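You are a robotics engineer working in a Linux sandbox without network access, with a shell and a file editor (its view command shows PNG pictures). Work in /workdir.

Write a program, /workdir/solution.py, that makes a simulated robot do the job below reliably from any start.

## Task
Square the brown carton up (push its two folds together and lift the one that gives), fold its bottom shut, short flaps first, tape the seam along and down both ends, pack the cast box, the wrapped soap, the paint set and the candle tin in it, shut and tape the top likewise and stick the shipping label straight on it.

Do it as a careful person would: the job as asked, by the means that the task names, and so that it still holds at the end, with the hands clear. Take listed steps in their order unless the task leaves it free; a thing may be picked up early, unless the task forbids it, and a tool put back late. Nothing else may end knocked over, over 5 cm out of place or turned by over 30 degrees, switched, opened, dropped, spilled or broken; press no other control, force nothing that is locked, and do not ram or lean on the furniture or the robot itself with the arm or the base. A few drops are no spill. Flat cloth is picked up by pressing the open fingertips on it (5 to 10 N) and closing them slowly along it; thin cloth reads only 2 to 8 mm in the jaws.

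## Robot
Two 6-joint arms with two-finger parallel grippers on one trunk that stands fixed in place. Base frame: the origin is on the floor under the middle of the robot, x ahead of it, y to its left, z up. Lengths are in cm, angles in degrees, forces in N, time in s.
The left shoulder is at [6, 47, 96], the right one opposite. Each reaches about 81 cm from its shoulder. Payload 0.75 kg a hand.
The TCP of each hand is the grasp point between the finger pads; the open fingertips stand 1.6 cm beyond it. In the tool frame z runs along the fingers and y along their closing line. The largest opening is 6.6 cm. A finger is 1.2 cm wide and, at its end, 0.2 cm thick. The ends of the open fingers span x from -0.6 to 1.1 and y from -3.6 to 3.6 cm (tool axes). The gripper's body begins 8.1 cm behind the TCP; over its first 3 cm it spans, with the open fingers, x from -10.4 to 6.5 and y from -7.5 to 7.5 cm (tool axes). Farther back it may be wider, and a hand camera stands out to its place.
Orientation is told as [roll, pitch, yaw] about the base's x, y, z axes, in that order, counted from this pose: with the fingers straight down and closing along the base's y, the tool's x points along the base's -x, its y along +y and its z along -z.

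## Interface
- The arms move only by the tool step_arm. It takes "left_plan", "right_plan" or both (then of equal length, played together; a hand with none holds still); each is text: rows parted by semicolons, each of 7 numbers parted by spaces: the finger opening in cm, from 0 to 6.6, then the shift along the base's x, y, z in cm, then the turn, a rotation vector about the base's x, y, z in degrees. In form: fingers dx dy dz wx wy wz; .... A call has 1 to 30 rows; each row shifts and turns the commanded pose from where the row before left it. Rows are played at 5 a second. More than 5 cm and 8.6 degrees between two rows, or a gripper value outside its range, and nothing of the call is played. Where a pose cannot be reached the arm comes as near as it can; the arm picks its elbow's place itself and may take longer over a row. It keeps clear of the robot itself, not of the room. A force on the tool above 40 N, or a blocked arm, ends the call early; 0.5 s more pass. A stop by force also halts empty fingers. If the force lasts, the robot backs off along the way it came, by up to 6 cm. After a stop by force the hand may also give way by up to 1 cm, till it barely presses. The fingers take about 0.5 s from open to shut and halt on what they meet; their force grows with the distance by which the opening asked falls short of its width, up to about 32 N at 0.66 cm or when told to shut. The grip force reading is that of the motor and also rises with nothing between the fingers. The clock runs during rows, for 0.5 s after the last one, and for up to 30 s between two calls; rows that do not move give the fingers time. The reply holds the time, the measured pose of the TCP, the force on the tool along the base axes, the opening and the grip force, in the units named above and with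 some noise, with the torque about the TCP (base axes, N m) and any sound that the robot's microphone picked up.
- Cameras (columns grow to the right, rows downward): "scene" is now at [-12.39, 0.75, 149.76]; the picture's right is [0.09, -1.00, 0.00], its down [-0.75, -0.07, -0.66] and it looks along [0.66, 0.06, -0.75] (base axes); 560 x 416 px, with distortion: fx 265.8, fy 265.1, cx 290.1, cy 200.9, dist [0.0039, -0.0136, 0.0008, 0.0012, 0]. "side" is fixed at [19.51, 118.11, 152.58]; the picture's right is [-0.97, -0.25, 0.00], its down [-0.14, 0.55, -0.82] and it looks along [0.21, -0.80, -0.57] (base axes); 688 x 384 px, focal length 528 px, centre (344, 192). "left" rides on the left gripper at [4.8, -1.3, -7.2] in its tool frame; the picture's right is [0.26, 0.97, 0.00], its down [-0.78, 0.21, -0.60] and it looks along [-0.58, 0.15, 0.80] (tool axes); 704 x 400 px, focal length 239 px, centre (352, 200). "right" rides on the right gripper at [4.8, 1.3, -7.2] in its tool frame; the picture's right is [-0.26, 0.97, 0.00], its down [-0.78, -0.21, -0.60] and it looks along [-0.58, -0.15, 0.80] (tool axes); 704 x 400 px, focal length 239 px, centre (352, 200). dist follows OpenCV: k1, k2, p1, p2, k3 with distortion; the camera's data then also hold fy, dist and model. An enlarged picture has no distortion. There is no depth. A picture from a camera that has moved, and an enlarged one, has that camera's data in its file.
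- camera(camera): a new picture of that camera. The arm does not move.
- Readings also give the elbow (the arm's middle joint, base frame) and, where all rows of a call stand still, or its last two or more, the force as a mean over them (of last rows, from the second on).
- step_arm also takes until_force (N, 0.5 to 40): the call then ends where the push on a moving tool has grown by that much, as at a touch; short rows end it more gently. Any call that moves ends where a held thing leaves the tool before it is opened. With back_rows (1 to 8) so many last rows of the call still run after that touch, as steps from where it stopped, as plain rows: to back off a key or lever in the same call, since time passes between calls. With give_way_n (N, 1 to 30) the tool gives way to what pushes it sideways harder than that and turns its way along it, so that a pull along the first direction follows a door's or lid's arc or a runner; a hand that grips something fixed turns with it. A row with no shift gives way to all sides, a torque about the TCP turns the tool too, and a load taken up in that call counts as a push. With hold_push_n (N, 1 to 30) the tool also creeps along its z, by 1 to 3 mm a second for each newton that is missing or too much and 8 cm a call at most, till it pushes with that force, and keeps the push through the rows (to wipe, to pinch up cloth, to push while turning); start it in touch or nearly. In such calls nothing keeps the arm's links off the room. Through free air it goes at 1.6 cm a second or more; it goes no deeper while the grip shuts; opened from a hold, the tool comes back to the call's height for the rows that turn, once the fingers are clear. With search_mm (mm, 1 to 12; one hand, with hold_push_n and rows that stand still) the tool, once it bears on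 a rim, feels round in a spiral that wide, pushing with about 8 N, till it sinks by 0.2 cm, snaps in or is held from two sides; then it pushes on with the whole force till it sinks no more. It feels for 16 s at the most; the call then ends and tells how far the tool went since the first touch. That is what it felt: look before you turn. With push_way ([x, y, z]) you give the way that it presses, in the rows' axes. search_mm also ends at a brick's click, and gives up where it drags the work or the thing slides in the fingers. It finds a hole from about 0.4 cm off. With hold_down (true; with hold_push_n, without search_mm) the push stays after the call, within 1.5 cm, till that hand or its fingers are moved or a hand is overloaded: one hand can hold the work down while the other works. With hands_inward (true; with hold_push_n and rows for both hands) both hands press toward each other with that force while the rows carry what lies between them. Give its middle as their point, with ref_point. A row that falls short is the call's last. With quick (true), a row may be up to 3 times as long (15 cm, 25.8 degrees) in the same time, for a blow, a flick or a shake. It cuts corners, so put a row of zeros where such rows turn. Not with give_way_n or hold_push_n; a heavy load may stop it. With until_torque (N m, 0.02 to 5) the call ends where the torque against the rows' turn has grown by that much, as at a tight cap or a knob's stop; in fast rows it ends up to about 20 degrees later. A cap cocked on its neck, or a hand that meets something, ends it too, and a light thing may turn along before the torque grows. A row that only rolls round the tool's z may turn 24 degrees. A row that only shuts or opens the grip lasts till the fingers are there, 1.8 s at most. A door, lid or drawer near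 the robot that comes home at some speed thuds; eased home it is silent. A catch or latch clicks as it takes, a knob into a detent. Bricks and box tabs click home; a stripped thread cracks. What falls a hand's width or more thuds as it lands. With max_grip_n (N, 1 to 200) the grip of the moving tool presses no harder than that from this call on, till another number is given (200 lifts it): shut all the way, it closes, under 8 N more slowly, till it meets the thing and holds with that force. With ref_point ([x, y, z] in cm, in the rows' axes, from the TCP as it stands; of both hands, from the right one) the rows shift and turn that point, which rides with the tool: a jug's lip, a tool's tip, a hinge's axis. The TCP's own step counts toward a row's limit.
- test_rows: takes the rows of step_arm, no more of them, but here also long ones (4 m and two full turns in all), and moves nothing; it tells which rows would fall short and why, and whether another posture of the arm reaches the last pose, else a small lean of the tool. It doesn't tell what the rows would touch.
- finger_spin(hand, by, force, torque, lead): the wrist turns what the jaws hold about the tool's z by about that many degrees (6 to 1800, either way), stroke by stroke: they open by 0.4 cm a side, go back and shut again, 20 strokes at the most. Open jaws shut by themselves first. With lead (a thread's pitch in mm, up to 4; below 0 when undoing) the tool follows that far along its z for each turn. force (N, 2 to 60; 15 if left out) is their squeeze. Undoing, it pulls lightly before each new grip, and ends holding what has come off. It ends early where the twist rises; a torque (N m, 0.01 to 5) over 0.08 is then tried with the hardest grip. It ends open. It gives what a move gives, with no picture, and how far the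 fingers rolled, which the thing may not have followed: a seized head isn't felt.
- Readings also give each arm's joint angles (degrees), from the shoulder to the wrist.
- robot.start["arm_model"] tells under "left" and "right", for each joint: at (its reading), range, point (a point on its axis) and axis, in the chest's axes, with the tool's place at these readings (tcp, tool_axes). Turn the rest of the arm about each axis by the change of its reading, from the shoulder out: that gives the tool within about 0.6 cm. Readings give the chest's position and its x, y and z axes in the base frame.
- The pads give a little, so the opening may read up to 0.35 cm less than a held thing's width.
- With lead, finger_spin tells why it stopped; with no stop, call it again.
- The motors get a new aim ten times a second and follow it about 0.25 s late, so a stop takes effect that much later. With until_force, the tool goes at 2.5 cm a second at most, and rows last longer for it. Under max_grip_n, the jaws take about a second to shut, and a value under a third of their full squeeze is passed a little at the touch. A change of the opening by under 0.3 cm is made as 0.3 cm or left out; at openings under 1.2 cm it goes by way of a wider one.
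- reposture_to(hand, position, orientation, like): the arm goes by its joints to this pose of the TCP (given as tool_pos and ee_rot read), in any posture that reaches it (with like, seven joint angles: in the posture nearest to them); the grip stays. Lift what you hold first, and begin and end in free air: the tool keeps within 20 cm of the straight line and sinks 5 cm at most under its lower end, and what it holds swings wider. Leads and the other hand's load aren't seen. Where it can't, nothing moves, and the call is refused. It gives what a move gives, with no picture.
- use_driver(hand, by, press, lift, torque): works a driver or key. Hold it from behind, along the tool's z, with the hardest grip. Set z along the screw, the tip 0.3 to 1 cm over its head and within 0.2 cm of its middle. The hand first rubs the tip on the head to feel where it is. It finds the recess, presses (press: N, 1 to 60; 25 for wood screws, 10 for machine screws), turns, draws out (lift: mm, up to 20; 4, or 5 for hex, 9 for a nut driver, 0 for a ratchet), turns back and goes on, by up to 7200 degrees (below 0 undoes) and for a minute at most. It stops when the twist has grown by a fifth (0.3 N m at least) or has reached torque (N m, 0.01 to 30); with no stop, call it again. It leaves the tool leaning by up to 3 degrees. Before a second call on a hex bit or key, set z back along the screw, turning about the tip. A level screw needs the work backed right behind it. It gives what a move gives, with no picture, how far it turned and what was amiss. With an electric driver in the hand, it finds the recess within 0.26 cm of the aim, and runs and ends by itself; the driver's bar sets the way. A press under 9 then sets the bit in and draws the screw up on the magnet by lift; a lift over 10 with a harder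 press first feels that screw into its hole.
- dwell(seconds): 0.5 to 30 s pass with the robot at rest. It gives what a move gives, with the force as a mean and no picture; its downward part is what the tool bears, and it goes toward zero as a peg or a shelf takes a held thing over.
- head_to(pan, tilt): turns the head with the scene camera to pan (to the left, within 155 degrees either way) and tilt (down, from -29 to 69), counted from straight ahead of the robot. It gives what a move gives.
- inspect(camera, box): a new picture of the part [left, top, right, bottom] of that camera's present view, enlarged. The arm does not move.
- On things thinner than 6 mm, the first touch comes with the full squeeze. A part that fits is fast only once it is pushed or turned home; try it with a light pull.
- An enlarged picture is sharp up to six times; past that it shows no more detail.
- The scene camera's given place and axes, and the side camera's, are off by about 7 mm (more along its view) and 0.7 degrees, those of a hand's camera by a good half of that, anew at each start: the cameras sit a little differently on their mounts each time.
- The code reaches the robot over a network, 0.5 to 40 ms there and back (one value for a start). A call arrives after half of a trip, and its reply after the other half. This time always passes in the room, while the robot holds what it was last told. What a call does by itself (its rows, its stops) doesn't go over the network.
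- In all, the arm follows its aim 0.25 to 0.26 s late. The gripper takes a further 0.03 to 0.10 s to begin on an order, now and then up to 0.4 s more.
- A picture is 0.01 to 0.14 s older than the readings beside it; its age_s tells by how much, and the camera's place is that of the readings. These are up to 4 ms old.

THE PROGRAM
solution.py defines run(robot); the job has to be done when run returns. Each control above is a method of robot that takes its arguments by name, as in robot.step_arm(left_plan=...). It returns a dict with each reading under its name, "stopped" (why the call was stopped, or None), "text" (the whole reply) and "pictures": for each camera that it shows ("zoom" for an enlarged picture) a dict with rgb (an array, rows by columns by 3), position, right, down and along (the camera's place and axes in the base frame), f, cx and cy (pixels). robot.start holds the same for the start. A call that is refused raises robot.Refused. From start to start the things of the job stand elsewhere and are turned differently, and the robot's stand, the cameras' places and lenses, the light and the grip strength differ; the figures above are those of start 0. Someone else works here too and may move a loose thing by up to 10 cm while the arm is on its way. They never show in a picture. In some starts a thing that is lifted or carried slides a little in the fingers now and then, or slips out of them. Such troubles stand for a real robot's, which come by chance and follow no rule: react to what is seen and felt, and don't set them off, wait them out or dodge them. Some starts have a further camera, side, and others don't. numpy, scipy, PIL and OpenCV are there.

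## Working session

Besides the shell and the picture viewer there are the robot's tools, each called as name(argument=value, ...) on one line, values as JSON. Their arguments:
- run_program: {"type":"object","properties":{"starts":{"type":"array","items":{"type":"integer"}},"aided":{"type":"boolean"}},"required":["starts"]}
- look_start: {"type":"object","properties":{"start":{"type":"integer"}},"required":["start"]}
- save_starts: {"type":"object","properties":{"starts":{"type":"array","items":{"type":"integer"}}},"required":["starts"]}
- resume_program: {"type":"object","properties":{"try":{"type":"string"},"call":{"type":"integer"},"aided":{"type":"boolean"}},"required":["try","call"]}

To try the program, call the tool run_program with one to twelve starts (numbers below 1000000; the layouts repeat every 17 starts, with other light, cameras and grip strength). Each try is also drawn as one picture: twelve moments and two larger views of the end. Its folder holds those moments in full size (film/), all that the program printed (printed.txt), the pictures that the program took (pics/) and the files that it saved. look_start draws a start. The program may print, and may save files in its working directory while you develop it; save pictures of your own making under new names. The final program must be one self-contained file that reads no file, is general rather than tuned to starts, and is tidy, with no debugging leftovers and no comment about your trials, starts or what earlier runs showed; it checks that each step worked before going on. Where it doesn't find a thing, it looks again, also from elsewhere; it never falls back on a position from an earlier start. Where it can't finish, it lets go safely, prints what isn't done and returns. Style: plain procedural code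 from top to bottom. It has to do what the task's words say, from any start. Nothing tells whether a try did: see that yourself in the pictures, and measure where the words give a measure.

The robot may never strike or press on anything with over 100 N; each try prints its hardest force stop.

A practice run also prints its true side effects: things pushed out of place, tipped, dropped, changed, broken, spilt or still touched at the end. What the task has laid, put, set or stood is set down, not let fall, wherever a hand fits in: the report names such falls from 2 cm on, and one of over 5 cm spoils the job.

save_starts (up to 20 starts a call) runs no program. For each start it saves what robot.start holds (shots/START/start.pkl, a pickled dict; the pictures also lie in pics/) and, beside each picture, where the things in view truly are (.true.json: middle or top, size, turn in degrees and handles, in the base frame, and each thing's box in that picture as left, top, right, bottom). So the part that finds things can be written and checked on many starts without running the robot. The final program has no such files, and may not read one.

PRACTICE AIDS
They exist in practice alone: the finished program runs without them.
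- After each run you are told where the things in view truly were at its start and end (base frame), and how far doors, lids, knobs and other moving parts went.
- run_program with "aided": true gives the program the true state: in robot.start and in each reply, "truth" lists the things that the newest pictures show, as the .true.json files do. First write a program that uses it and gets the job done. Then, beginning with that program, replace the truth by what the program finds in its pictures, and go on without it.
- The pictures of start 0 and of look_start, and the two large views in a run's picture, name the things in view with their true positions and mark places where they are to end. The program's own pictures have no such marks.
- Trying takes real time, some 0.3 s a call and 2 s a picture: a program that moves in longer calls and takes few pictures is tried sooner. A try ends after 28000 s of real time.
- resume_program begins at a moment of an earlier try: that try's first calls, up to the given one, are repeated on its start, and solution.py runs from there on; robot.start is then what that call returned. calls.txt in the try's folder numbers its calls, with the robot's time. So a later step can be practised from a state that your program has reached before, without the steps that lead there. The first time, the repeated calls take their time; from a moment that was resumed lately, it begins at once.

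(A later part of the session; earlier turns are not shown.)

```bash
cd /workdir && cat dev/src/50_plan.py dev/src/60_square.py dev/src/99.py; cat build lg; cat dev/spy.py dev/extra.py dev/world.py
```

```text
# ---------------------------------------------------------------- choosing where to work
def slack(steps, least=-99, **widths):
    """The least room (cm) that hands in these steps, each {hand: pose}, leave to things and to the ends of reach."""
    blocks, room = [block for key, block in S.blocks.items() if key not in ("table", "carton")], 99
    for step in steps:
        for h, pose in step.items():
            room = min(room, reach(h, pose) / 4)
            if room > least:
                room = min(room, clearance(hand_points(pose, widths.get(h, OPEN), S.load[h]), blocks))
            if room <= least:
                return room
    return room


def floor_room(points, places):
    """The least room (cm) around points of the carton in these places."""
    blocks = [block for key, block in S.blocks.items() if key not in ("table", "carton", "deck")]
    points = np.vstack([placed(points, place) for place in places])
    high = points[points[:, 2] > TABLE + 2]
    return min(clearance(points, blocks), clearance(high, [ROOM["deck"]]) - 1 if len(high) else 99)


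def sheet(length, width, zs, v=0):
    return grid(np.linspace(-length / 2, length / 2, 9), v + np.linspace(-width / 2, width / 2, int(width / 2.6) + 2), zs)


def choose(options, room_of, enough=2.0):
    """Of (cost, option) pairs the cheapest one with enough room, or else a cheap one with much."""
    best, best_worth = None, -99
    for cost, option in sorted(options, key=lambda pair: pair[0]):
        if enough - cost <= best_worth:
            break
        worth = min(room_of(option, best_worth + cost), enough) - cost
        if worth > best_worth:
            best, best_worth, room = option, worth, worth + cost
    log('  chose', best, 'room %.1f' % room)  #dev
    return best, room


def least_of(least, *rooms):
    """The least value of some functions, but no more of them called than it takes to fall under a bound."""
    room = 99
    for measure in rooms:
        room = min(room, measure())
        if room <= least:
            break
    return room


def places_near(place, headings):
    """Places all over the middle of the table, with a cost for the way there."""
    spots = grid(np.arange(S.table_x[0] + 9, min(S.table_x[1] - 8, 52), 1.5), np.arange(-24, 14, 1.5), headings)
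    return [(0.03 * np.hypot(*(p - place)[:2]) + 0.004 * abs(p[2] - place[2]), p) for p in spots]


# ---------------------------------------------------------------- squaring the carton up
HALF_LENGTH, HALF_WIDTH, HALF_HEIGHT, FLAP = 11.1, 7.65, 4.8, 7.4
FLAT = sheet(24.4, 37.2, (TABLE + 0.5,), v=-7.5)
TUBE = sheet(24.4, 22.6, (TABLE + 0.5, TABLE + 8))
OVERHANG = np.array([(u, 11.3 + d, TABLE + d) for u in np.linspace(-12, 12, 7) for d in (2, 4, 7)])


def see_flat_carton():
    picture = view((np.mean(S.table_x), -9, TABLE), 28)
    hide(picture, grid((0, S.table_x[0]), (-70, 70), (TABLE,)))
    place, fit = locate(picture, SHAPES["flat carton"], (np.mean(S.table_x) - 4, -3, 10), 20, 42)
    log('  flat', place, round(float(fit), 2), true_error('flat carton', place))  #dev
    if fit < 0.7:
        raise Trouble("I do not find the flat carton")
    S.carton = place
    S.blocks["carton"] = ((*spot(place, 0, -7.5, 0)[:2], place[2]), 12.2, 18.6, TABLE + 1.3)


def across(place, v):
    return np.r_[spot(place, 0, v, 0)[:2], place[2]]


def folds(place, angle, left_dip, gap=0, radius=13.7):
    """The left fingers at the left fold, the right ones under the wall that has risen by an angle."""
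    c, s = cos_sin(angle)
    return {"left": (spot(place, 0, 11.2 + gap, TABLE + 0.15), lean(min(place[2] - 90, -92), left_dip)),
            "right": (spot(place, 0, -11.3 - radius * c - 2.4 * gap, TABLE + 0.1 + radius * s), lean(place[2] + 90, 47))}


def side_flaps(place, dip, tipped, out=0):
    """The hands on the tube's two near side flaps, with the tube tipped toward standing."""
    c, s = cos_sin(tipped)
    z = TABLE + 21.2 * s + 12 * c
    return {h: backed((spot(place, 4.35 * s - 9 * c, HALF_LENGTH * SIDE[h], z), lean(place[2], dip + tipped)), out)
            for h in HANDS}


def dragging(place, h):
    return {h: (spot(place, 0, -7.5 + 12 * SIDE[h], TABLE + 0.2), lean(place[2] + 45 * SIDE[h], 90))}


def plan_squaring():
    """Where to drag the flat carton, and where to steer it while its walls rise."""
    def room_of(option, least):
        flat, tube = option
        end = across(tube, 1.5)
        return least_of(least, lambda: flat[0] - S.table_x[0] - 8, lambda: floor_room(TUBE, [tube, end]) + 0.5,
                        lambda: floor_room(FLAT, np.linspace(S.carton, flat, 5)[1:]) + 1,
                        lambda: clearance(placed(FLAT, flat), [ROOM["deck"]]) - 1,
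                        lambda: floor_room(OVERHANG, [end]) + 1,
                        lambda: slack([folds(flat, 0, 68, gap=1), folds(tube, 90, 39), folds(tube, 90, 54),
                                       {"right": folds(tube, 150, 0)["right"]}], least, left=0),
                        lambda: slack([side_flaps(end, 32, 0)], least),
                        lambda: max(slack([dragging(p, h) for p in (S.carton, flat)]) for h in HANDS) + 1)

    flats = [(0, S.carton)] + [(cost + 0.5, place) for cost, place in places_near(S.carton, (S.carton[2],))]
    steers = [(0.015 * slide + 0.008 * abs(by), slide, by) for slide in (0, 4, 8, 12) for by in {0, round(5 - S.carton[2])}]
    return choose([(cost + more, (flat, across(flat, -slide) + (0, 0, by))) for cost, flat in flats
                   for more, slide, by in steers], room_of, 1.2)[0]


def drag_flat_carton(place):
    h = max(HANDS, key=lambda h: slack([dragging(p, h) for p in (S.carton, place)]))
    start, end = dragging(S.carton, h)[h], dragging(place, h)[h]
    travel(**{h: shifted(start, 6 * UP)})
    move(**{h: shifted(start, 1.5 * UP)})
    press(**{h: [start, end]}, cm=1.2)
    st('dragged', h)  #dev
    lift(6, h)
    park(h)


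def tube_shape(angle):
    c, s = cos_sin(angle)
    return [("brown", np.vstack([cuboid(24.4, 22.4, TABLE, TABLE), cuboid(24.4, 22.4, *[TABLE + 15.4 * s] * 2, v=-15.2 * c)]))]


def see_tube(near):
    """Find the lying tube; tells the angle at which its side walls stand."""
    picture = view(spot(near, 0, 0, TABLE + 7), 25)
    hide(picture, grid((0, S.table_x[0]), (-70, 70), (TABLE,)))
    fits = []
    for angle in (2, 30, 55, 70, 80, 90, 100):
        place, fit = locate(picture, tube_shape(angle), near, 7, 12)
        fits.append((fit + 2 * edge_fit(picture, *edge_points(picture, tube_shape(angle), place), place[None])[0], angle, place))
    _, angle, S.carton = max(fits, key=lambda fit: fit[0])
    log('  tube', angle, S.carton, true_error('flat carton', S.carton), np.array([f[0] for f in fits]), flaps())  #dev
    S.blocks["carton"] = (S.carton, 12.3, 11.4 + abs(15.2 * cos_sin(angle)[0]), TABLE + 15.6)
    return angle


def raise_walls(flat, tube):
    """Push the folds together, lift the right one and fold the walls well past upright, as they spring back."""
    start = folds(flat, 0, 68, gap=1)
    jaws(left=0, right=OPEN)
    travel(**{h: shifted(start[h], 7 * UP) for h in HANDS})
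    move(**{h: shifted(start[h], 1.0 * UP) for h in HANDS})
    press(**per_hand([start, folds(flat, 0, 68)]), cm=0.4)
    st('in')  #dev
    press(**per_hand([folds(flat, angle, 68) for angle in range(5, 76, 5)]), cm=0.8)
    press(**per_hand([folds(place, 75, 68) for place in np.linspace(flat, tube, 4)[1:]] + [folds(tube, 80, 39)]
                     + [folds(tube, angle, 39) for angle in range(85, 116, 5)]), cm=0.9, degrees=4)
    st('115')  #dev
    left = S.goal["left"]
    move(left=[shifted(backed(left, cm), up * UP) for cm, up in ((3, 0.5), (9, 3), (14, 12))], cm=1.8)
    press(right=[folds(tube, angle, 0, radius=13.4)["right"] for angle in range(120, 151, 5)], cm=0.8)
    st('150', 'right')  #dev
    press(right=[folds(tube, angle, 0, radius=15.2)["right"] for angle in range(145, 79, -5)], cm=1.4)
    move(right=shifted(S.goal["right"], rz(tube[2]) @ (0, -6, 5)))
    S.blocks["carton"] = (across(tube, 1.5), 12.3, 13, TABLE + 15.6)
    park()


def square_up():
    for _ in range(5):
        see_flat_carton()
        flat, tube = plan_squaring()
        if np.hypot(*(flat - S.carton)[:2]) > 1.2:
            drag_flat_carton(flat)
        else:
            raise_walls(S.carton, tube)
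            if see_tube(across(tube, 1.5)) >= 70:
                return
    raise Trouble("the carton does not square up")


def plan_standing():
    def room_of(option, least):
        place, dip = option
        steps = [side_flaps(S.carton + (place - S.carton) * t, dip, 90 * t) for t in (1, 0, 0.5)]
        return least_of(least, lambda: place[0] - S.table_x[0] - 8.5, lambda: slack(steps, least),
                        lambda: floor_room(sheet(15.6, 22.6, (TABLE + 0.5, TABLE + 8)), [place]))

    return choose([(cost + 0.005 * (32 - dip), (place, dip)) for cost, place in places_near(S.carton, (0, 10, 20, 30))
                   for dip in (32, 20, 8)], room_of, 1.5)[0]


def stand_on_end():
    """Take the tube by two flaps and stand it up, the bottom end on top."""
    place, dip = plan_standing()
    S.width.update(left=4.5, right=4.5)
    travel(**{h: shifted(pose, 6 * UP) for h, pose in side_flaps(S.carton, dip, 0, out=6.5).items()})
    move(**per_hand([{h: shifted(pose, 1.5 * UP) for h, pose in side_flaps(S.carton, dip, 0, out=5.5).items()},
                     side_flaps(S.carton, dip, 0)]), cm=1.5)
    jaws(force=14, left=0, right=0)
    st('gripped')  #dev
    steps = [{h: shifted(pose, min(2.5, 12 * t) * UP) for h, pose in side_flaps(S.carton + (place - S.carton) * t, dip, 90 * t).items()}
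             for t in np.linspace(0, 1, 21)[1:]]
    press(**per_hand(steps), cm=1.6, degrees=4.8)
    press(**side_flaps(place, dip, 90), cm=0.6)
    st('stood')  #dev
    jaws(left=3.5, right=3.5)
    move(**{h: (S.goal[h][0] + 7 * UP, lean(place[2], min(100, dip + 80))) for h in HANDS})
    S.carton = place + (0, 0, 90)
    S.blocks["carton"] = (S.carton, 11.5, 8, TABLE + 24.6)
    park()


def look_around():
    del S.blocks["unknown"]
    look_over_table()
    for side in (1, -1):
        survey_again(side)


STEPS = [("cal", calibrate), ("look", look_around), ("square", square_up), ("stand", stand_on_end)]
#!/usr/bin/env python3
"""build [final] | build [RUN STEP] [-u LAST]; lines ending in #dev are dropped from the final"""
import sys,glob,pickle,os,re
os.chdir('/workdir'); a=sys.argv[1:]
src=''.join(open(f).read() for f in sorted(glob.glob('dev/src/*.py')))
clean=''.join(l for l in src.splitlines(True) if not l.rstrip().endswith('#dev')).rstrip()+'\n'
open('dev/sol.py','w').write(clean)
if a==['final']: open('solution.py','w').write(clean); compile(clean,'s','exec'); print('final',len(clean.splitlines()),'lines'); sys.exit()
until=None; resume=None
if '-u' in a: i=a.index('-u'); until=int(a[i+1]); a=a[:i]+a[i+2:]
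if a:
    run=os.path.basename(sorted(glob.glob('runs/'+a[0]+('' if '_' in a[0] else '*')))[0]); resume=(run,int(a[1]))
    print('try',run,'call',pickle.load(open('runs/%s/ck/%02d.pkl'%resume,'rb'))['n'])
src+='\nimport sys; sys.path.insert(0,"/workdir/dev")\nfrom spy import log,st,D,flaps,drive\nexec(open("/workdir/dev/extra.py").read())\ndef run(robot): drive(robot,globals(),%r,%r)\n'%(resume,until)
compile(src,'s','exec'); open('solution.py','w').write(src)
#!/bin/bash
# lg [grep -v pattern]: logs of the newest run number
n=$(ls runs | tail -1 | cut -c1-3); for d in runs/${n}_*; do echo "#### $d"; grep -v "${1:-zzzz}" $d/log.txt | cut -c1-${2:-170}; done
"""dev harness: logs, keeps pictures and truth, checkpoints between steps"""
import os,pickle,sys,time,traceback,shutil,numpy as np,cv2
np.set_printoptions(precision=2,suppress=True,linewidth=170)
D=type('D',(),{})(); D.n=0; D.truth={}; D.tag=''; D.hist=[]
def log(*a):
    with open('log.txt','a') as f: print('%3d'%D.n,*a,file=f)
QUIET=('left_','right_','clock','chest','head','left joints','right joints','stops so far','stopped in')
class Spy:
    def __init__(s,robot,M): s.r=robot; s.M=M; s.start=robot.start; s.Refused=robot.Refused; s.note(robot.start)
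    def note(s,r):
        if 'clock' in r: D.clock=r['clock']
        for t in r.get('truth',[]): D.truth[t['name']]=dict(t,t=D.clock,n=D.n)
    def __getattr__(s,name):
        def f(**kw):
            r=getattr(s.r,name)(**kw); S=s.M['S']
            if name!='test_rows': D.n+=1
            s.note(r); who='<'.join(x.name for x in traceback.extract_stack()[::-1] if x.name not in('f','ask','play','press','move','zoom','<lambda>','<listcomp>','<dictcomp>'))
            who='<'.join(who.split('<')[:2])
            D.hist.append(dict(n=D.n,name=name,who=who,kw=kw,r={k:v for k,v in r.items() if k not in('pictures','truth')},goal=dict(getattr(S,'goal',{}))))
            if name=='step_arm':
                extra=[l[:150] for l in r['text'].split('\n') if not l.startswith(QUIET)]
                if r['stopped'] or extra: log('  !',who,(r['stopped'] or '')[:90],extra or '')
            for k,c in r.get('pictures',{}).items():
                if name=='step_arm': continue
                os.makedirs('my',exist_ok=True); b='my/%03d_%s_%s'%(D.n,k[0],who.replace('<','-'))
                cv2.imwrite(b+'.png',c['rgb'][:,:,::-1])
                pickle.dump(dict({a:v for a,v in c.items() if a!='rgb'},truth=dict(D.truth),S={a:v for a,v in vars(S).items() if a!='robot'},n=D.n),open(b+'.pkl','wb'))
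            return r
        return f
def flaps():
    s=[''.join(w[0] if w!='back' else 'k' for w in n.split()[2:])+'=%.0f'%t['now'] for n,t in D.truth.items() if n.startswith('brown carton ') and 'now' in t and t['n']==D.n]
    b=D.truth.get('brown carton')
    return ' '.join(sorted(s,key=lambda x:(x[1],x[0])))+(' | %s %s %s'%(b['centre'],b['yaw'],b['tilt']) if b and b['n']==D.n else '')
def st(tag,*hs,pic=False):
    M=D.M; S=M['S']
    for h in hs or M['HANDS']:
        log(tag,h[0],M['where'](h)[0].round(1),'err',M['behind'](h).round(1),'F',np.round(S.reply[h+'_force']),'w',S.reply[h+'_width'])
    if D.hist and flaps(): log(tag,flaps())
def drive(robot,M,resume=None,until=None):
    S=M['S']; D.M=M; steps=M['STEPS']; names=[s[0] if isinstance(s[0],str) else s[0].__name__ for s in steps]; k=0; D.clock=0; os.makedirs('ck',exist_ok=True); t0=time.time()
    if resume:
        for f in os.listdir(f'/workdir/runs/{resume[0]}/ck'): 
            if int(f[:2])<=resume[1]: shutil.copy(f'/workdir/runs/{resume[0]}/ck/{f}','ck')
        k=resume[1]; ck=pickle.load(open('ck/%02d.pkl'%k,'rb')); vars(S).update(ck['S']); D.n=ck['n']; D.truth=ck['truth']; S.robot=Spy(robot,M)
    else: M['begin'](Spy(robot,M))
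    try:
        for i in range(k,len(steps) if until is None else until+1):
            pickle.dump(dict(S={a:v for a,v in vars(S).items() if a!='robot'},n=D.n,truth=D.truth),open('ck/%02d.pkl'%i,'wb'))
            log('== %d %s  t=%.0f wall=%.0f'%(i,names[i],D.clock,time.time()-t0)); steps[i][1]()
        pickle.dump(dict(S={a:v for a,v in vars(S).items() if a!='robot'},n=D.n,truth=D.truth),open('ck/%02d.pkl'%(i+1),'wb')); log('== END t=%.0f wall=%.0f'%(D.clock,time.time()-t0),flaps())
    except Exception as e:
        log('FAILED',repr(e),flaps()); log(''.join(traceback.format_exc().splitlines(True)[-8:]))
    finally: pickle.dump(D.hist,open('hist.pkl','wb'))
def load(b):
    b=b[:-4] if b[-4]=='.' else b; c=pickle.load(open(b+'.pkl','rb')); c['rgb']=cv2.imread(b+'.png')[:,:,::-1].copy(); return c

TN={'feeder':'label feeder','tape gun':'red tape gun','flat carton':'brown carton'}
def true_error(name,p):
    t=D.truth.get(TN.get(name,name))
    if not t or t['n']!=D.n: return ''
    return 'err %s'%np.r_[p[:2]-t['centre'][:2],wrap(p[2]-t['yaw']-90*(name in('feeder','flat carton')),180)*(name!='candle tin')]
def true_carton(p=None):
    T=D.truth; b=T.get('brown carton'); t=T.get('brown carton inside')
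    if not b or not t or b['n']!=D.n: return None
    f=np.array(b['centre'],float); n=rz(b['yaw']+90)[:2,0]; n=n*np.sign(n@(np.array(t['top'][:2])-f[:2]))
    c=np.r_[f[:2]+7.65*n,180+wrap(b['yaw'],180)]
    return c if p is None else np.r_[p[:2]-c[:2],wrap(p[2]-c[2],180)]
"""true layouts for offline planning"""
import sys,pickle,glob,time; sys.path.insert(0,'/workdir/dev')
import sol; from sol import *; from spy import load
np.set_printoptions(precision=1,suppress=True,linewidth=190)
N={'feeder':'label feeder','tape gun':'red tape gun'}
def truths():
    try: return pickle.load(open('/workdir/dev/truths.pkl','rb'))
    except OSError: pass
    from layouts import things
    T={s:dict(things(s)) for s in range(17)}
    for f in glob.glob('/workdir/runs/06[34]_*/my/*survey*.pkl'): T[int(f.split('start')[1].split('/')[0])%17].update(pickle.load(open(f,'rb'))['truth'])
    pickle.dump(T,open('/workdir/dev/truths.pkl','wb')); return T
def setup(s):
    T=truths()[s]
    if s==16: T={'label feeder':dict(centre=[52,28],yaw=-90),'red tape gun':dict(centre=[48,-42],yaw=30),**T}
    pass; S.zero={h:np.zeros(6) for h in HANDS}; S.load={h:[] for h in HANDS}; S.places={}; S.taken=set(); S.blocks=dict(ROOM); S.width={h:OPEN for h in HANDS}
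    for n in LYING:
        t=T.get(N.get(n,n))
        if t: note(n,np.r_[t['centre'][:2],t['yaw']+90*(n=='feeder')])
        else: print('no',n)
    foot=T['leaflet']['centre'][0]-10.5 if 'leaflet' in T else 62+14*(s==0); S.table_x=(32 if s==0 else 18,foot); S.blocks['leaflet']=((foot+20,T['leaflet']['centre'][1] if 'leaflet' in T else T['brown carton']['centre'][1]-5,0),20,25,104.)
    t=T['brown carton']; S.carton=np.r_[t['centre'][:2],t['yaw']+90]
_c=sol.choose; ROOMS=[]
def ch(*a):
    r=_c(*a); ROOMS.append(r[1]); return r
sol.choose=ch
def why(steps,tag=''):
    for i,st in enumerate(steps):
        for h,pose in st.items():
            pts=hand_points(pose,OPEN,S.load[h]); c={k:clearance(pts,[b]) for k,b in S.blocks.items() if k not in('table','carton')}; k=min(c,key=c.get)
            q=inverse(h,pose); r=reach(h,pose)
            if c[k]<1.5 or r<6: print('    ',tag,i,h,'reach %.0f'%r,q.round(0) if r<6 else '',k,'%.1f'%c[k])
def whyf(points,places,tag=''):
    P=np.vstack([placed(points,p) for p in places]); c={k:clearance(P,[b]) for k,b in S.blocks.items() if k not in('table','carton')}; print('    ',tag,{k:round(float(v),1) for k,v in c.items() if v<2})
```

```bash
cd /workdir; cat dev/src/30_cal.py
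```

```text
# ---------------------------------------------------------------- matching arms and camera
SHOW_POSES = [((27, 9, 87), -140, 50, -150), ((34, 12, 112), -70, 0, -150), ((46, 8, 90), -80, 20, -120),
              ((26, 8, 86), -100, 40, 0), ((43, 9, 86), -130, 40, 0), ((48, 38, 112), 80, 90, -150),
              ((33, 17, 113), -70, 50, 60), ((35, 41, 112), -60, 10, -120)]
FINGER = np.vstack([grid((-0.4, 0.6), (3.3, 3.45), (0,)), grid((-1.55, 1.2), (3.62, 4.8), (-3,))])
ONES = np.ones(3, np.float32)


def slopes(picture, blur=1.0):
    """How the logarithm of each colour changes to the right and downward."""
    image = cv2.GaussianBlur(np.log(picture["rgb"].astype(np.float32) + 20), (0, 0), blur)
    return np.gradient(image, axis=1), np.gradient(image, axis=0)


def finger_shift(picture, pose, sides, cm):
    """The shift in pixels, within so many cm, that lays the outlines of open fingers best on the picture's edges."""
    radius = int(cm * picture["f"] / np.linalg.norm(pose[0] - picture["eye"]))
    right, down = slopes(picture)
    margin, fit = 300, np.zeros((2 * radius + 1,) * 2)
    for side in sides:
        corners = project(picture, pose[0] + FINGER * (1, side, 1) @ pose[1].T)
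        hull = cv2.convexHull(corners.astype(np.float32), returnPoints=False)[:, 0]
        for a, b in zip(hull, np.roll(hull, -1)):
            if min(a, b) < 4:
                along = corners[b] - corners[a]
                length = np.linalg.norm(along)
                slope = right * np.float32(along[1] / length) - down * np.float32(along[0] / length)
                edge = np.pad(np.tanh(5 * np.sqrt(slope**2 @ ONES) + 2.5 * slope @ ONES), margin)
                for t in np.arange(0.5, length, 1.5) / length:
                    weight = 1 if max(a, b) > 3 else 3
                    fit += weight * cv2.getRectSubPix(edge, fit.shape, tuple(corners[a] + along * t + margin))
    return np.array(cv2.minMaxLoc(fit)[3]) - radius


def finger_end(pose, side):
    return pose[0] + pose[1] @ (FINGER[:4].mean(axis=0) * (1, side, 1))


def arm_pose(errors, h, q):
    return forward(h, q + (errors[6:12] if h == "left" else errors[12:]))


def sight_fingers(shots, errors, groups, cm):
    sightings = []
    for h, q, picture in shots:
        picture, pose = corrected(picture, errors[:6]), arm_pose(errors, h, q)
        for sides in groups:
            shift = finger_shift(picture, pose, sides, cm)
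            sightings += [(h, q, picture, side, project(picture, finger_end(pose, side))[0] + shift) for side in sides]
    return sightings


def fingertip_misses(errors, sightings):
    """How far (cm) each seen fingertip lies from where these joint and camera errors put it."""
    misses = []
    for h, q, picture, side, pixel in sightings:
        picture, end = corrected(picture, errors[:6]), finger_end(arm_pose(errors, h, q), side)
        misses.append((project(picture, end)[0] - pixel) * np.linalg.norm(end - picture["eye"]) / picture["f"])
    return np.array(misses)


def solve_errors(sightings, errors):
    usual = np.array([1, 0.7, 1, 0.7, 0.7, 0.7] + [1.2, 0.3, 0.5, 3, 1.5, 2] * 2)
    for scale in (0.6, 0.15):
        errors = least_squares(lambda e: np.r_[fingertip_misses(e, sightings).ravel(), 0.1 * e / usual],
                               errors, loss="cauchy", f_scale=scale, ftol=1e-4).x
    return errors, np.linalg.norm(fingertip_misses(errors, sightings), axis=1)


def calibrate():
    """Show the fingertips to the head camera to learn how far joint readings and camera mount are off."""
    shots, errors = [], np.zeros(18)
    for point, heading, dip, roll in SHOW_POSES:
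        travel(**{h: (np.array(point) * (1.0, s, 1), lean(s * heading, dip, s * roll)) for h, s in SIDE.items()})
        shots += [(h, read_joints(h), zoom(where(h)[0], 8.5)) for h in HANDS]
    for groups, cm in (([(1, -1)], 5), ([(1,), (-1,)], 1.2)):
        errors, misses = solve_errors(sight_fingers(shots, errors, groups, cm), errors)
    log('cal', errors, 'miss', np.median(misses).round(2), np.sort(misses)[-4:])  #dev
    if np.median(misses) > 0.3:
        raise Trouble("the fingertips are not seen well enough")
    S.camera_error, S.zero = errors[:6], {"left": errors[6:12], "right": errors[12:]}
    park()
```

```bash
cd /workdir && ./lg 'saw\|zzz' 190 | head -150; ls runs/065_start141 runs/065_start141/my
```

```text
#### runs/065_start136
  2 == 0 cal  t=1 wall=3
 26 cal [-0.83 -0.56  0.31  0.46 -0.08 -0.22 -1.32 -0.07  0.38  3.13  1.39  1.56 -0.95 -0.06  0.13  2.13  1.46 -0.26] miss 0.05 [0.21 0.22 0.23 0.6 ]
 27 == 1 look  t=36 wall=59
 28 table (np.float64(33.0), np.float64(78.5)) 9.75 None
 30 == 2 square  t=36 wall=68
 31   flat [44.49  4.97  6.26] 0.93 err [ 1.59 -5.03 -5.74]
 31   chose (array([44.49,  4.97,  6.26]), array([44.49,  4.97,  6.26])) room 0.5
 35 in l [43.8 16.1 74.9] err [ 0.5 -0.   0.7] F [-6.  8. 12.] w 0.0
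 35 in r [ 47.8 -20.5  74.4] err [ 0.6 -0.6  0.3] F [-5. -8.  8.] w 6.61
 35 in fbf=0 kbf=0 lbf=0 rbf=-0 ftf=0 ltf=0 kw=178 lw=2 | [43.7, 8.8, 74.2] -79.0 0
 37 115 l [43.7 15.8 75.2] err [ 0.4 -0.3  1. ] F [ 1. -0. 14.] w 0.0
 37 115 r [45.2 -0.4 86.1] err [ 0.1  0.1 -0.4] F [-7. -6.  1.] w 6.61
 37 115 fbf=0 kbf=0 lbf=0 rbf=-0 ftf=0 ktf=0 ltf=0 kw=178 lw=2 | [43.7, 8.5, 74.2] -79.0 0
 39 150 r [44.5  5.2 80.2] err [ 0.  -0.1 -0.6] F [-7. -7.  1.] w 6.61
 39 150 fbf=0 kbf=0 lbf=0 rbf=-0 ftf=0 ktf=0 ltf=0 kw=178 lw=2 | [43.7, 8.5, 74.2] -79.0 0
 43   tube 2 [43.88  8.64 10.67] err [ 0.18  0.14 -0.33] [2.11 1.32 1.21 1.17 1.13 1.18 1.17]  | [43.7, 8.5, 74.2] -79.0 0
 44   flat [45.34  0.41  9.26] 0.97 err [ 1.64 -8.09 -1.74]
 44   chose (array([43.5 , 10.5 ,  9.26]), array([44.79,  2.6 ,  9.26])) room 0.6
 47 dragged r [47.4 -9.2 74.7] err [ 0.8 -0.5  0.5] F [-6. -9.  6.] w 6.59
 47 dragged fbf=0 kbf=0 lbf=0 rbf=0 ftf=0 ktf=0 kw=178 lw=2 | [41.3, 15.8, 74.6] -75.0 2
 50   flat [44.11 13.39 -6.26] 0.95 err [  2.41  -2.71 -19.26]
 50   chose (array([51.  , 13.5 , -6.26]), array([49.69,  1.57, -6.26])) room 1.2
 53 dragged l [51.5 17.5 74.9] err [ 0.  -0.5  0.7] F [-11.   4.   9.] w 0.0
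 53 dragged fbf=0 kbf=0 lbf=0 rbf=0 ftf=0 ktf=0 ltf=0 kw=178 lw=2 | [48.8, 15.4, 74.2] -79.0 0
 56   flat [48.57 15.25 11.32] 1.0 err [-0.23 -0.15  0.32]
 56   chose (array([43.5 , 12.  , 11.32]), array([45.85,  0.23, 11.32])) room 1.0
 59 dragged l [43.4 16.6 74.8] err [0.7 0.2 0.6] F [ 8. -2.  5.] w 0.0
 59 dragged fbf=0 kbf=0 lbf=0 rbf=0 ftf=0 ktf=0 ltf=0 kw=178 lw=2 | [44.5, 12.2, 74.2] -79.0 0
 62   flat [44.81 12.39  6.26] 0.99 err [ 0.71  0.19 -5.74]
 62   chose (array([44.81, 12.39,  6.26]), array([46.11,  0.47,  6.26])) room 1.2
 66 in l [43.5 24.1 74.1] err [-0.1  0.5 -0.1] F [-5.  8.  5.] w 0.0
 66 in r [ 48.  -13.9  74.4] err [ 0.5 -1.4  0.3] F [-11. -18.  14.] w 6.61
 66 in fbf=0 kbf=0 lbf=0 rbf=0 ftf=0 ktf=0 ltf=0 kw=178 lw=2 | [44.3, 12.3, 74.2] -78.0 0
 69   ! raise_walls<square_up stopped in row 18 (right hand): the force on the tool passed its limit at 40 N (the readin 
 69 115 l [46.7 13.9 74.4] err [0. 0. 0.] F [-2.  7.  7.] w 0.0
 69 115 r [48.2 -7.4 88.4] err [0. 0. 0.] F [5. 3. 1.] w 6.61
 69 115 fbf=0 kbf=0 lbf=0 rbf=0 ftf=0 ktf=0 ltf=0 kw=77 lw=103 | [48.4, 1.2, 74.2] -81.0 0
 71 150 r [45.8  0.4 80.6] err [-0.3 -0.3 -0.2] F [-6. -7.  2.] w 6.61
 71 150 fbf=0 kbf=0 lbf=0 rbf=0 ftf=0 ktf=0 ltf=0 kw=158 lw=22 | [49.7, 14.4, 74.2] -91.0 0
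 75   tube 30 [49.15 11.64  0.93] err [-0.55 -2.76  1.93] [1.25 1.63 1.39 1.24 1.19 1.33 1.41]  | [49.7, 14.4, 74.2] -91.0 0
 75 FAILED Trouble('the carton does not square up')  | [49.7, 14.4, 74.2] -91.0 0
 75 Traceback (most recent call last):
  File "/workdir/dev/spy.py", line 49, in drive
    log('== %d %s  t=%.0f wall=%.0f'%(i,names[i],D.clock,time.time()-t0)); steps[i][1]()
                                                                           ~~~~~~~~~~~^^
  File "solution.py", line 844, in square_up
    raise Trouble("the carton does not square up")
<run_path>.Trouble: the carton does not square up

#### runs/065_start139
  2 == 0 cal  t=1 wall=2
 26 cal [-1.25 -0.08  1.7   0.13  0.61 -0.32  2.08  0.29  0.02 -4.79 -0.01 -1.3   1.64 -0.01  0.52 -4.16 -0.66  0.33] miss 0.12 [0.3  0.33 0.35 0.39]
 27 == 1 look  t=34 wall=56
 28 table (18, np.float64(63.0)) -17.75 [73.7, -17.9, 87.3]
 30 == 2 square  t=34 wall=63
 31   flat [ 38.82 -15.61  26.19] 1.0 err [-0.68 -0.31  0.19]
 31   chose (array([ 36.  , -12.  ,  26.19]), array([ 41.3 , -22.77,   5.19])) room -0.4
 34 dragged r [ 45.6 -30.3  74.9] err [ 1.  -0.8  0.7] F [ 6. -4.  7.] w 6.55
 34 dragged fbf=-0 kbf=0 rbf=0 ftf=0 ktf=0 rtf=0 kw=178 lw=2 rw=2 | [38.4, -13.3, 74.6] -65.0 2
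 37   flat [ 37.67 -13.75  25.74] 1.0 err [-0.63 -0.55  1.74]
 37   chose (array([ 36.  , -12.  ,  25.74]), array([ 41.21, -22.81,   4.74])) room -0.4
 40 dragged r [ 45.5 -30.4  74.9] err [ 1.1 -0.8  0.7] F [10. -3.  8.] w 6.55
 40 dragged fbf=-0 kbf=0 rbf=0 ftf=-0 ktf=0 rtf=0 kw=178 lw=2 rw=2 | [38.2, -13.1, 74.6] -66.0 2
 43   flat [ 37.45 -13.32  23.51] 1.0 err [-0.75 -0.42  0.51]
 43   chose (array([ 37.5 , -12.  ,  23.51]), array([ 42.29, -23.  ,   4.51])) room -0.6
 46 dragged r [ 45.9 -30.6  74.9] err [ 0.6 -0.7  0.7] F [-8. -9. 14.] w 6.47
 46 dragged fbf=0 kbf=0 rbf=0 ftf=-0 ktf=0 rtf=0 kw=178 rw=2 | [38.3, -12.9, 74.6] -67.0 2
 49   flat [ 37.61 -13.32  23.74] 1.0 err [-0.69 -0.52  0.74]
 49   chose (array([ 37.5 , -12.  ,  23.74]), array([ 42.33, -22.98,   4.74])) room -0.7
 52 dragged r [ 46.1 -31.1  74.9] err [ 0.8 -1.3  0.7] F [-12. -16.  21.] w 6.38
 52 dragged fbf=0 kbf=0 rbf=0 ftf=-0 ktf=0 rtf=0 kw=178 rw=2 | [38.5, -12.8, 74.6] -67.0 2
 55   flat [ 37.95 -13.32  23.43] 1.0 err [-0.55 -0.62  1.43]
 55   chose (array([ 39.  , -10.5 ,  23.43]), array([ 43.77, -21.51,   5.43])) room -0.8
 58 dragged r [ 47.7 -29.5  74.9] err [ 0.9 -1.1  0.7] F [-5. -9. 13.] w 6.5
 58 dragged fbf=0 kbf=0 rbf=0 ftf=-0 ktf=0 rtf=0 kw=178 lw=2 rw=2 | [39.2, -12.8, 74.6] -65.0 2
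 60 FAILED Trouble('the carton does not square up') kbf=0 rbf=0 | [39.1, -12.8, 74.2] -66.0 0
 60 Traceback (most recent call last):
  File "/workdir/dev/spy.py", line 49, in drive
    log('== %d %s  t=%.0f wall=%.0f'%(i,names[i],D.clock,time.time()-t0)); steps[i][1]()
                                                                           ~~~~~~~~~~~^^
  File "solution.py", line 844, in square_up
    raise Trouble("the carton does not square up")
<run_path>.Trouble: the carton does not square up

#### runs/065_start141
  2 == 0 cal  t=1 wall=2
 26 cal [-0.33 -0.07 -0.49  0.71  0.09  0.51 -0.18 -0.19  0.22 -0.01 -1.2  -0.59 -0.47 -0.23  0.32  1.41 -1.47  0.58] miss 0.04 [0.08 0.08 0.09 0.11]
 27 == 1 look  t=34 wall=57
 28 table (18, np.float64(63.0)) -10.5 None
 30 == 2 square  t=34 wall=66
 31   flat [36.07 -2.75 -0.15] 1.0 err [ 0.57 -0.25 -0.15]
 31   chose (array([34.5 ,  0.  , -0.15]), array([34.48, -8.  , -0.15])) room 1.2
 34 dragged r [ 35.5 -19.7  75. ] err [ 1.1 -0.2  0.8] F [  0. -10.  16.] w 6.6
 34 dragged fbf=-0 kbf=0 lbf=0 ftf=0 ktf=0 ltf=0 kw=178 lw=2 | [35.2, 0.0, 74.6] -90.0 2
 37   flat [35.6  -0.46 -1.26] 1.0 err [ 0.3  -0.66  1.74]
 37   chose (array([35.6 , -0.46, -1.26]), array([35.51, -4.46, -1.26])) room 1.0
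 41   ! raise_walls<square_up stopped in row 7 (right hand): the force on the tool passed its limit at 40 N (the reading 
 41 in l [35.7 11.2 74.2] err [0. 0. 0.] F [-1. -3.  2.] w 0.0
 41 in r [ 35.3 -27.5  74.5] err [0. 0. 0.] F [ 1.  1. -1.] w 6.6
 41 in fbf=0 kbf=0 lbf=0 ftf=0 ktf=0 ltf=0 kw=178 lw=2 | [35.1, -0.4, 74.2] -91.0 0
 44 115 l [36.   7.  74.5] err [0.2 0.3 0.3] F [-1.  1.  9.] w 0.0
 44 115 r [ 35.3 -10.3  85.9] err [-0.1 -0.3 -0.6] F [-5. -4.  2.] w 6.6
 44 115 fbf=0 kbf=0 lbf=0 ftf=0 ktf=0 ltf=0 kw=178 lw=2 | [35.1, -4.9, 74.2] -92.0 0
 46 150 r [35.4 -4.5 80.1] err [-0.1 -0.3 -0.7] F [-4. -5.  2.] w 6.6
 46 150 fbf=0 kbf=0 lbf=0 ftf=0 ktf=0 ltf=0 kw=178 lw=2 | [35.1, -4.9, 74.2] -92.0 0
 50   tube 2 [36.03 -5.28 -2.8 ] err [ 0.93 -0.38 -0.8 ] [2.2  1.65 1.35 1.28 1.26 1.24 1.24]  | [35.1, -4.9, 74.2] -92.0 0
 51   flat [35.69 -4.75 -2.5 ] 1.0 err [ 0.59  0.15 -0.5 ]
 51   chose (array([36. , -1.5, -2.5]), array([35.83, -5.5 , -2.5 ])) room 1.0
 54 dragged r [ 36.  -21.1  75. ] err [ 0.9 -0.1  0.8] F [ -4. -14.  22.] w 6.6
 54 dragged fbf=0 kbf=0 lbf=0 ftf=0 ktf=0 ltf=0 kw=178 lw=2 | [35.9, -2.1, 74.6] -92.0 2
 57   flat [36.62 -1.89 -3.53] 1.0 err [ 0.52  0.11 -0.53]
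 57   chose (array([36.62, -1.89, -3.53]), array([36.37, -5.88, -3.53])) room 0.8
 61   ! raise_walls<square_up stopped in row 7 (right hand): the force on the tool passed its limit at 40 N (the reading 
 61 in l [37.3  9.9 74.2] err [0. 0. 0.] F [ 0. -4.  2.] w 0.0
 61 in r [ 35.3 -28.8  74.5] err [0. 0. 0.] F [2. 3. 1.] w 6.6
 61 in fbf=0 kbf=0 lbf=0 ftf=0 ktf=0 ltf=0 kw=178 lw=2 | [36.1, -2.0, 74.2] -93.0 0
 64 115 l [37.1  5.6 74.5] err [0.1 0.3 0.3] F [-1.  0.  9.] w 0.0
 64 115 r [ 35.9 -11.8  85.9] err [-0.1 -0.4 -0.6] F [-4. -3. -0.] w 6.6
 64 115 fbf=0 kbf=0 lbf=0 ftf=0 ktf=0 ltf=0 kw=178 lw=2 | [35.9, -6.3, 74.2] -94.0 0
 66 150 r [36.2 -6.1 80.1] err [-0.2 -0.5 -0.7] F [-4. -5.  2.] w 6.6
 66 150 fbf=0 kbf=0 lbf=0 ftf=0 ktf=0 ltf=0 kw=178 lw=2 | [35.9, -6.3, 74.2] -94.0 0
 70   tube 2 [36.77 -7.73 -4.42] err [ 0.87 -1.43 -0.42] [2.09 1.64 1.4  1.32 1.28 1.24 1.24]  | [35.9, -6.3, 74.2] -94.0 0
 71   flat [36.44 -6.18 -4.03] 1.0 err [ 0.54  0.12 -0.03]
 71   chose (array([36.  , -1.5 , -4.03]), array([35.72, -5.49, -4.03])) room 1.0
 74 dragged r [ 35.5 -21.1  75. ] err [ 0.9 -0.2  0.8] F [ -2. -12.  20.] w 6.6
 74 dragged fbf=0 kbf=0 lbf=0 ftf=0 ktf=0 ltf=0 kw=178 lw=2 | [36.3, -2.1, 74.6] -93.0 2
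 76 FAILED Trouble('the carton does not square up')  | [36.5, -2.0, 74.2] -96.0 0
 76 Traceback (most recent call last):
  File "/workdir/dev/spy.py", line 49, in drive
    log('== %d %s  t=%.0f wall=%.0f'%(i,names[i],D.clock,time.time()-t0)); steps[i][1]()
                                                                           ~~~~~~~~~~~^^
  File "solution.py", line 844, in square_up
    raise Trouble("the carton does not square up")
<run_path>.Trouble: the carton does not square up

#### runs/065_start146
  2 == 0 cal  t=1 wall=2
 26 cal [-0.58  0.39  0.35  0.45 -0.19 -0.07  0.58  0.1  -0.58  0.42 -0.12 -2.71  0.24 -0.11  0.24 -2.35  1.99  2.16] miss 0.04 [0.07 0.08 0.09 0.09]
 27 == 1 look  t=35 wall=59
 28 table (18, np.float64(58.0)) -21.5 [69.1, -23.7, 87.3]
 30 == 2 square  t=35 wall=66
 31   flat [ 33.   -20.26  -3.03] 0.94 err [  4.    -3.76 -25.03]
 31   chose (array([ 33.  , -20.26,  -3.03]), array([ 32.79, -24.26,  -3.03])) room 0.6
 35 in l [33.9 -9.6 75.2] err [ 0.3 -0.5  1. ] F [-6. 12.  8.] w 0.0
 35 in r [ 32.1 -45.4  74.5] err [ 0.4 -0.2  0.4] F [ 3. -3.  1.] w 6.59
 35 in fbf=0 kbf=0 lbf=0 rbf=-0 ftf=0 ltf=0 kw=178 lw=2 rw=2 | [28.7, -17.5, 74.2] -71.0 0
 37 115 l [ 33.7 -13.7  75.5] err [ 0.3 -0.6  1.3] F [ 3. -4.  6.] w 0.0
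 37 115 r [ 32.5 -30.   86.4] err [-0.  -0.3 -0.1] F [-5. -1.  2.] w 6.6
 37 115 fbf=0 kbf=0 lbf=0 ftf=0 ktf=0 ltf=0 kw=178 lw=2 rw=2 | [28.9, -21.7, 74.2] -71.0 0
runs/065_start141:
calls.txt
ck
film
film.png
hist.pkl
log.txt
my
pics
printed.txt
solution.py

runs/065_start141/my:
002_s_aim_head-begin.pkl
002_s_aim_head-begin.png
004_z_calibrate-drive.pkl
004_z_calibrate-drive.png
005_z_calibrate-drive.pkl
005_z_calibrate-drive.png
007_z_calibrate-drive.pkl
007_z_calibrate-drive.png
008_z_calibrate-drive.pkl
008_z_calibrate-drive.png
010_z_calibrate-drive.pkl
010_z_calibrate-drive.png
011_z_calibrate-drive.pkl
011_z_calibrate-drive.png
013_z_calibrate-drive.pkl
013_z_calibrate-drive.png
014_z_calibrate-drive.pkl
014_z_calibrate-drive.png
016_z_calibrate-drive.pkl
016_z_calibrate-drive.png
017_z_calibrate-drive.pkl
017_z_calibrate-drive.png
019_z_calibrate-drive.pkl
019_z_calibrate-drive.png
020_z_calibrate-drive.pkl
020_z_calibrate-drive.png
022_z_calibrate-drive.pkl
022_z_calibrate-drive.png
023_z_calibrate-drive.pkl
023_z_calibrate-drive.png
025_z_calibrate-drive.pkl
025_z_calibrate-drive.png
026_z_calibrate-drive.pkl
026_z_calibrate-drive.png
028_z_view-look_over_table.pkl
028_z_view-look_over_table.png
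029_z_view-survey.pkl
029_z_view-survey.png
030_z_view-survey.pkl
030_z_view-survey.png
031_z_view-see_flat_carton.pkl
031_z_view-see_flat_carton.png
037_z_view-see_flat_carton.pkl
037_z_view-see_flat_carton.png
050_z_view-see_tube.pkl
050_z_view-see_tube.png
051_z_view-see_flat_carton.pkl
051_z_view-see_flat_carton.png
057_z_view-see_flat_carton.pkl
057_z_view-see_flat_carton.png
070_z_view-see_tube.pkl
070_z_view-see_tube.png
071_z_view-see_flat_carton.pkl
071_z_view-see_flat_carton.png
```

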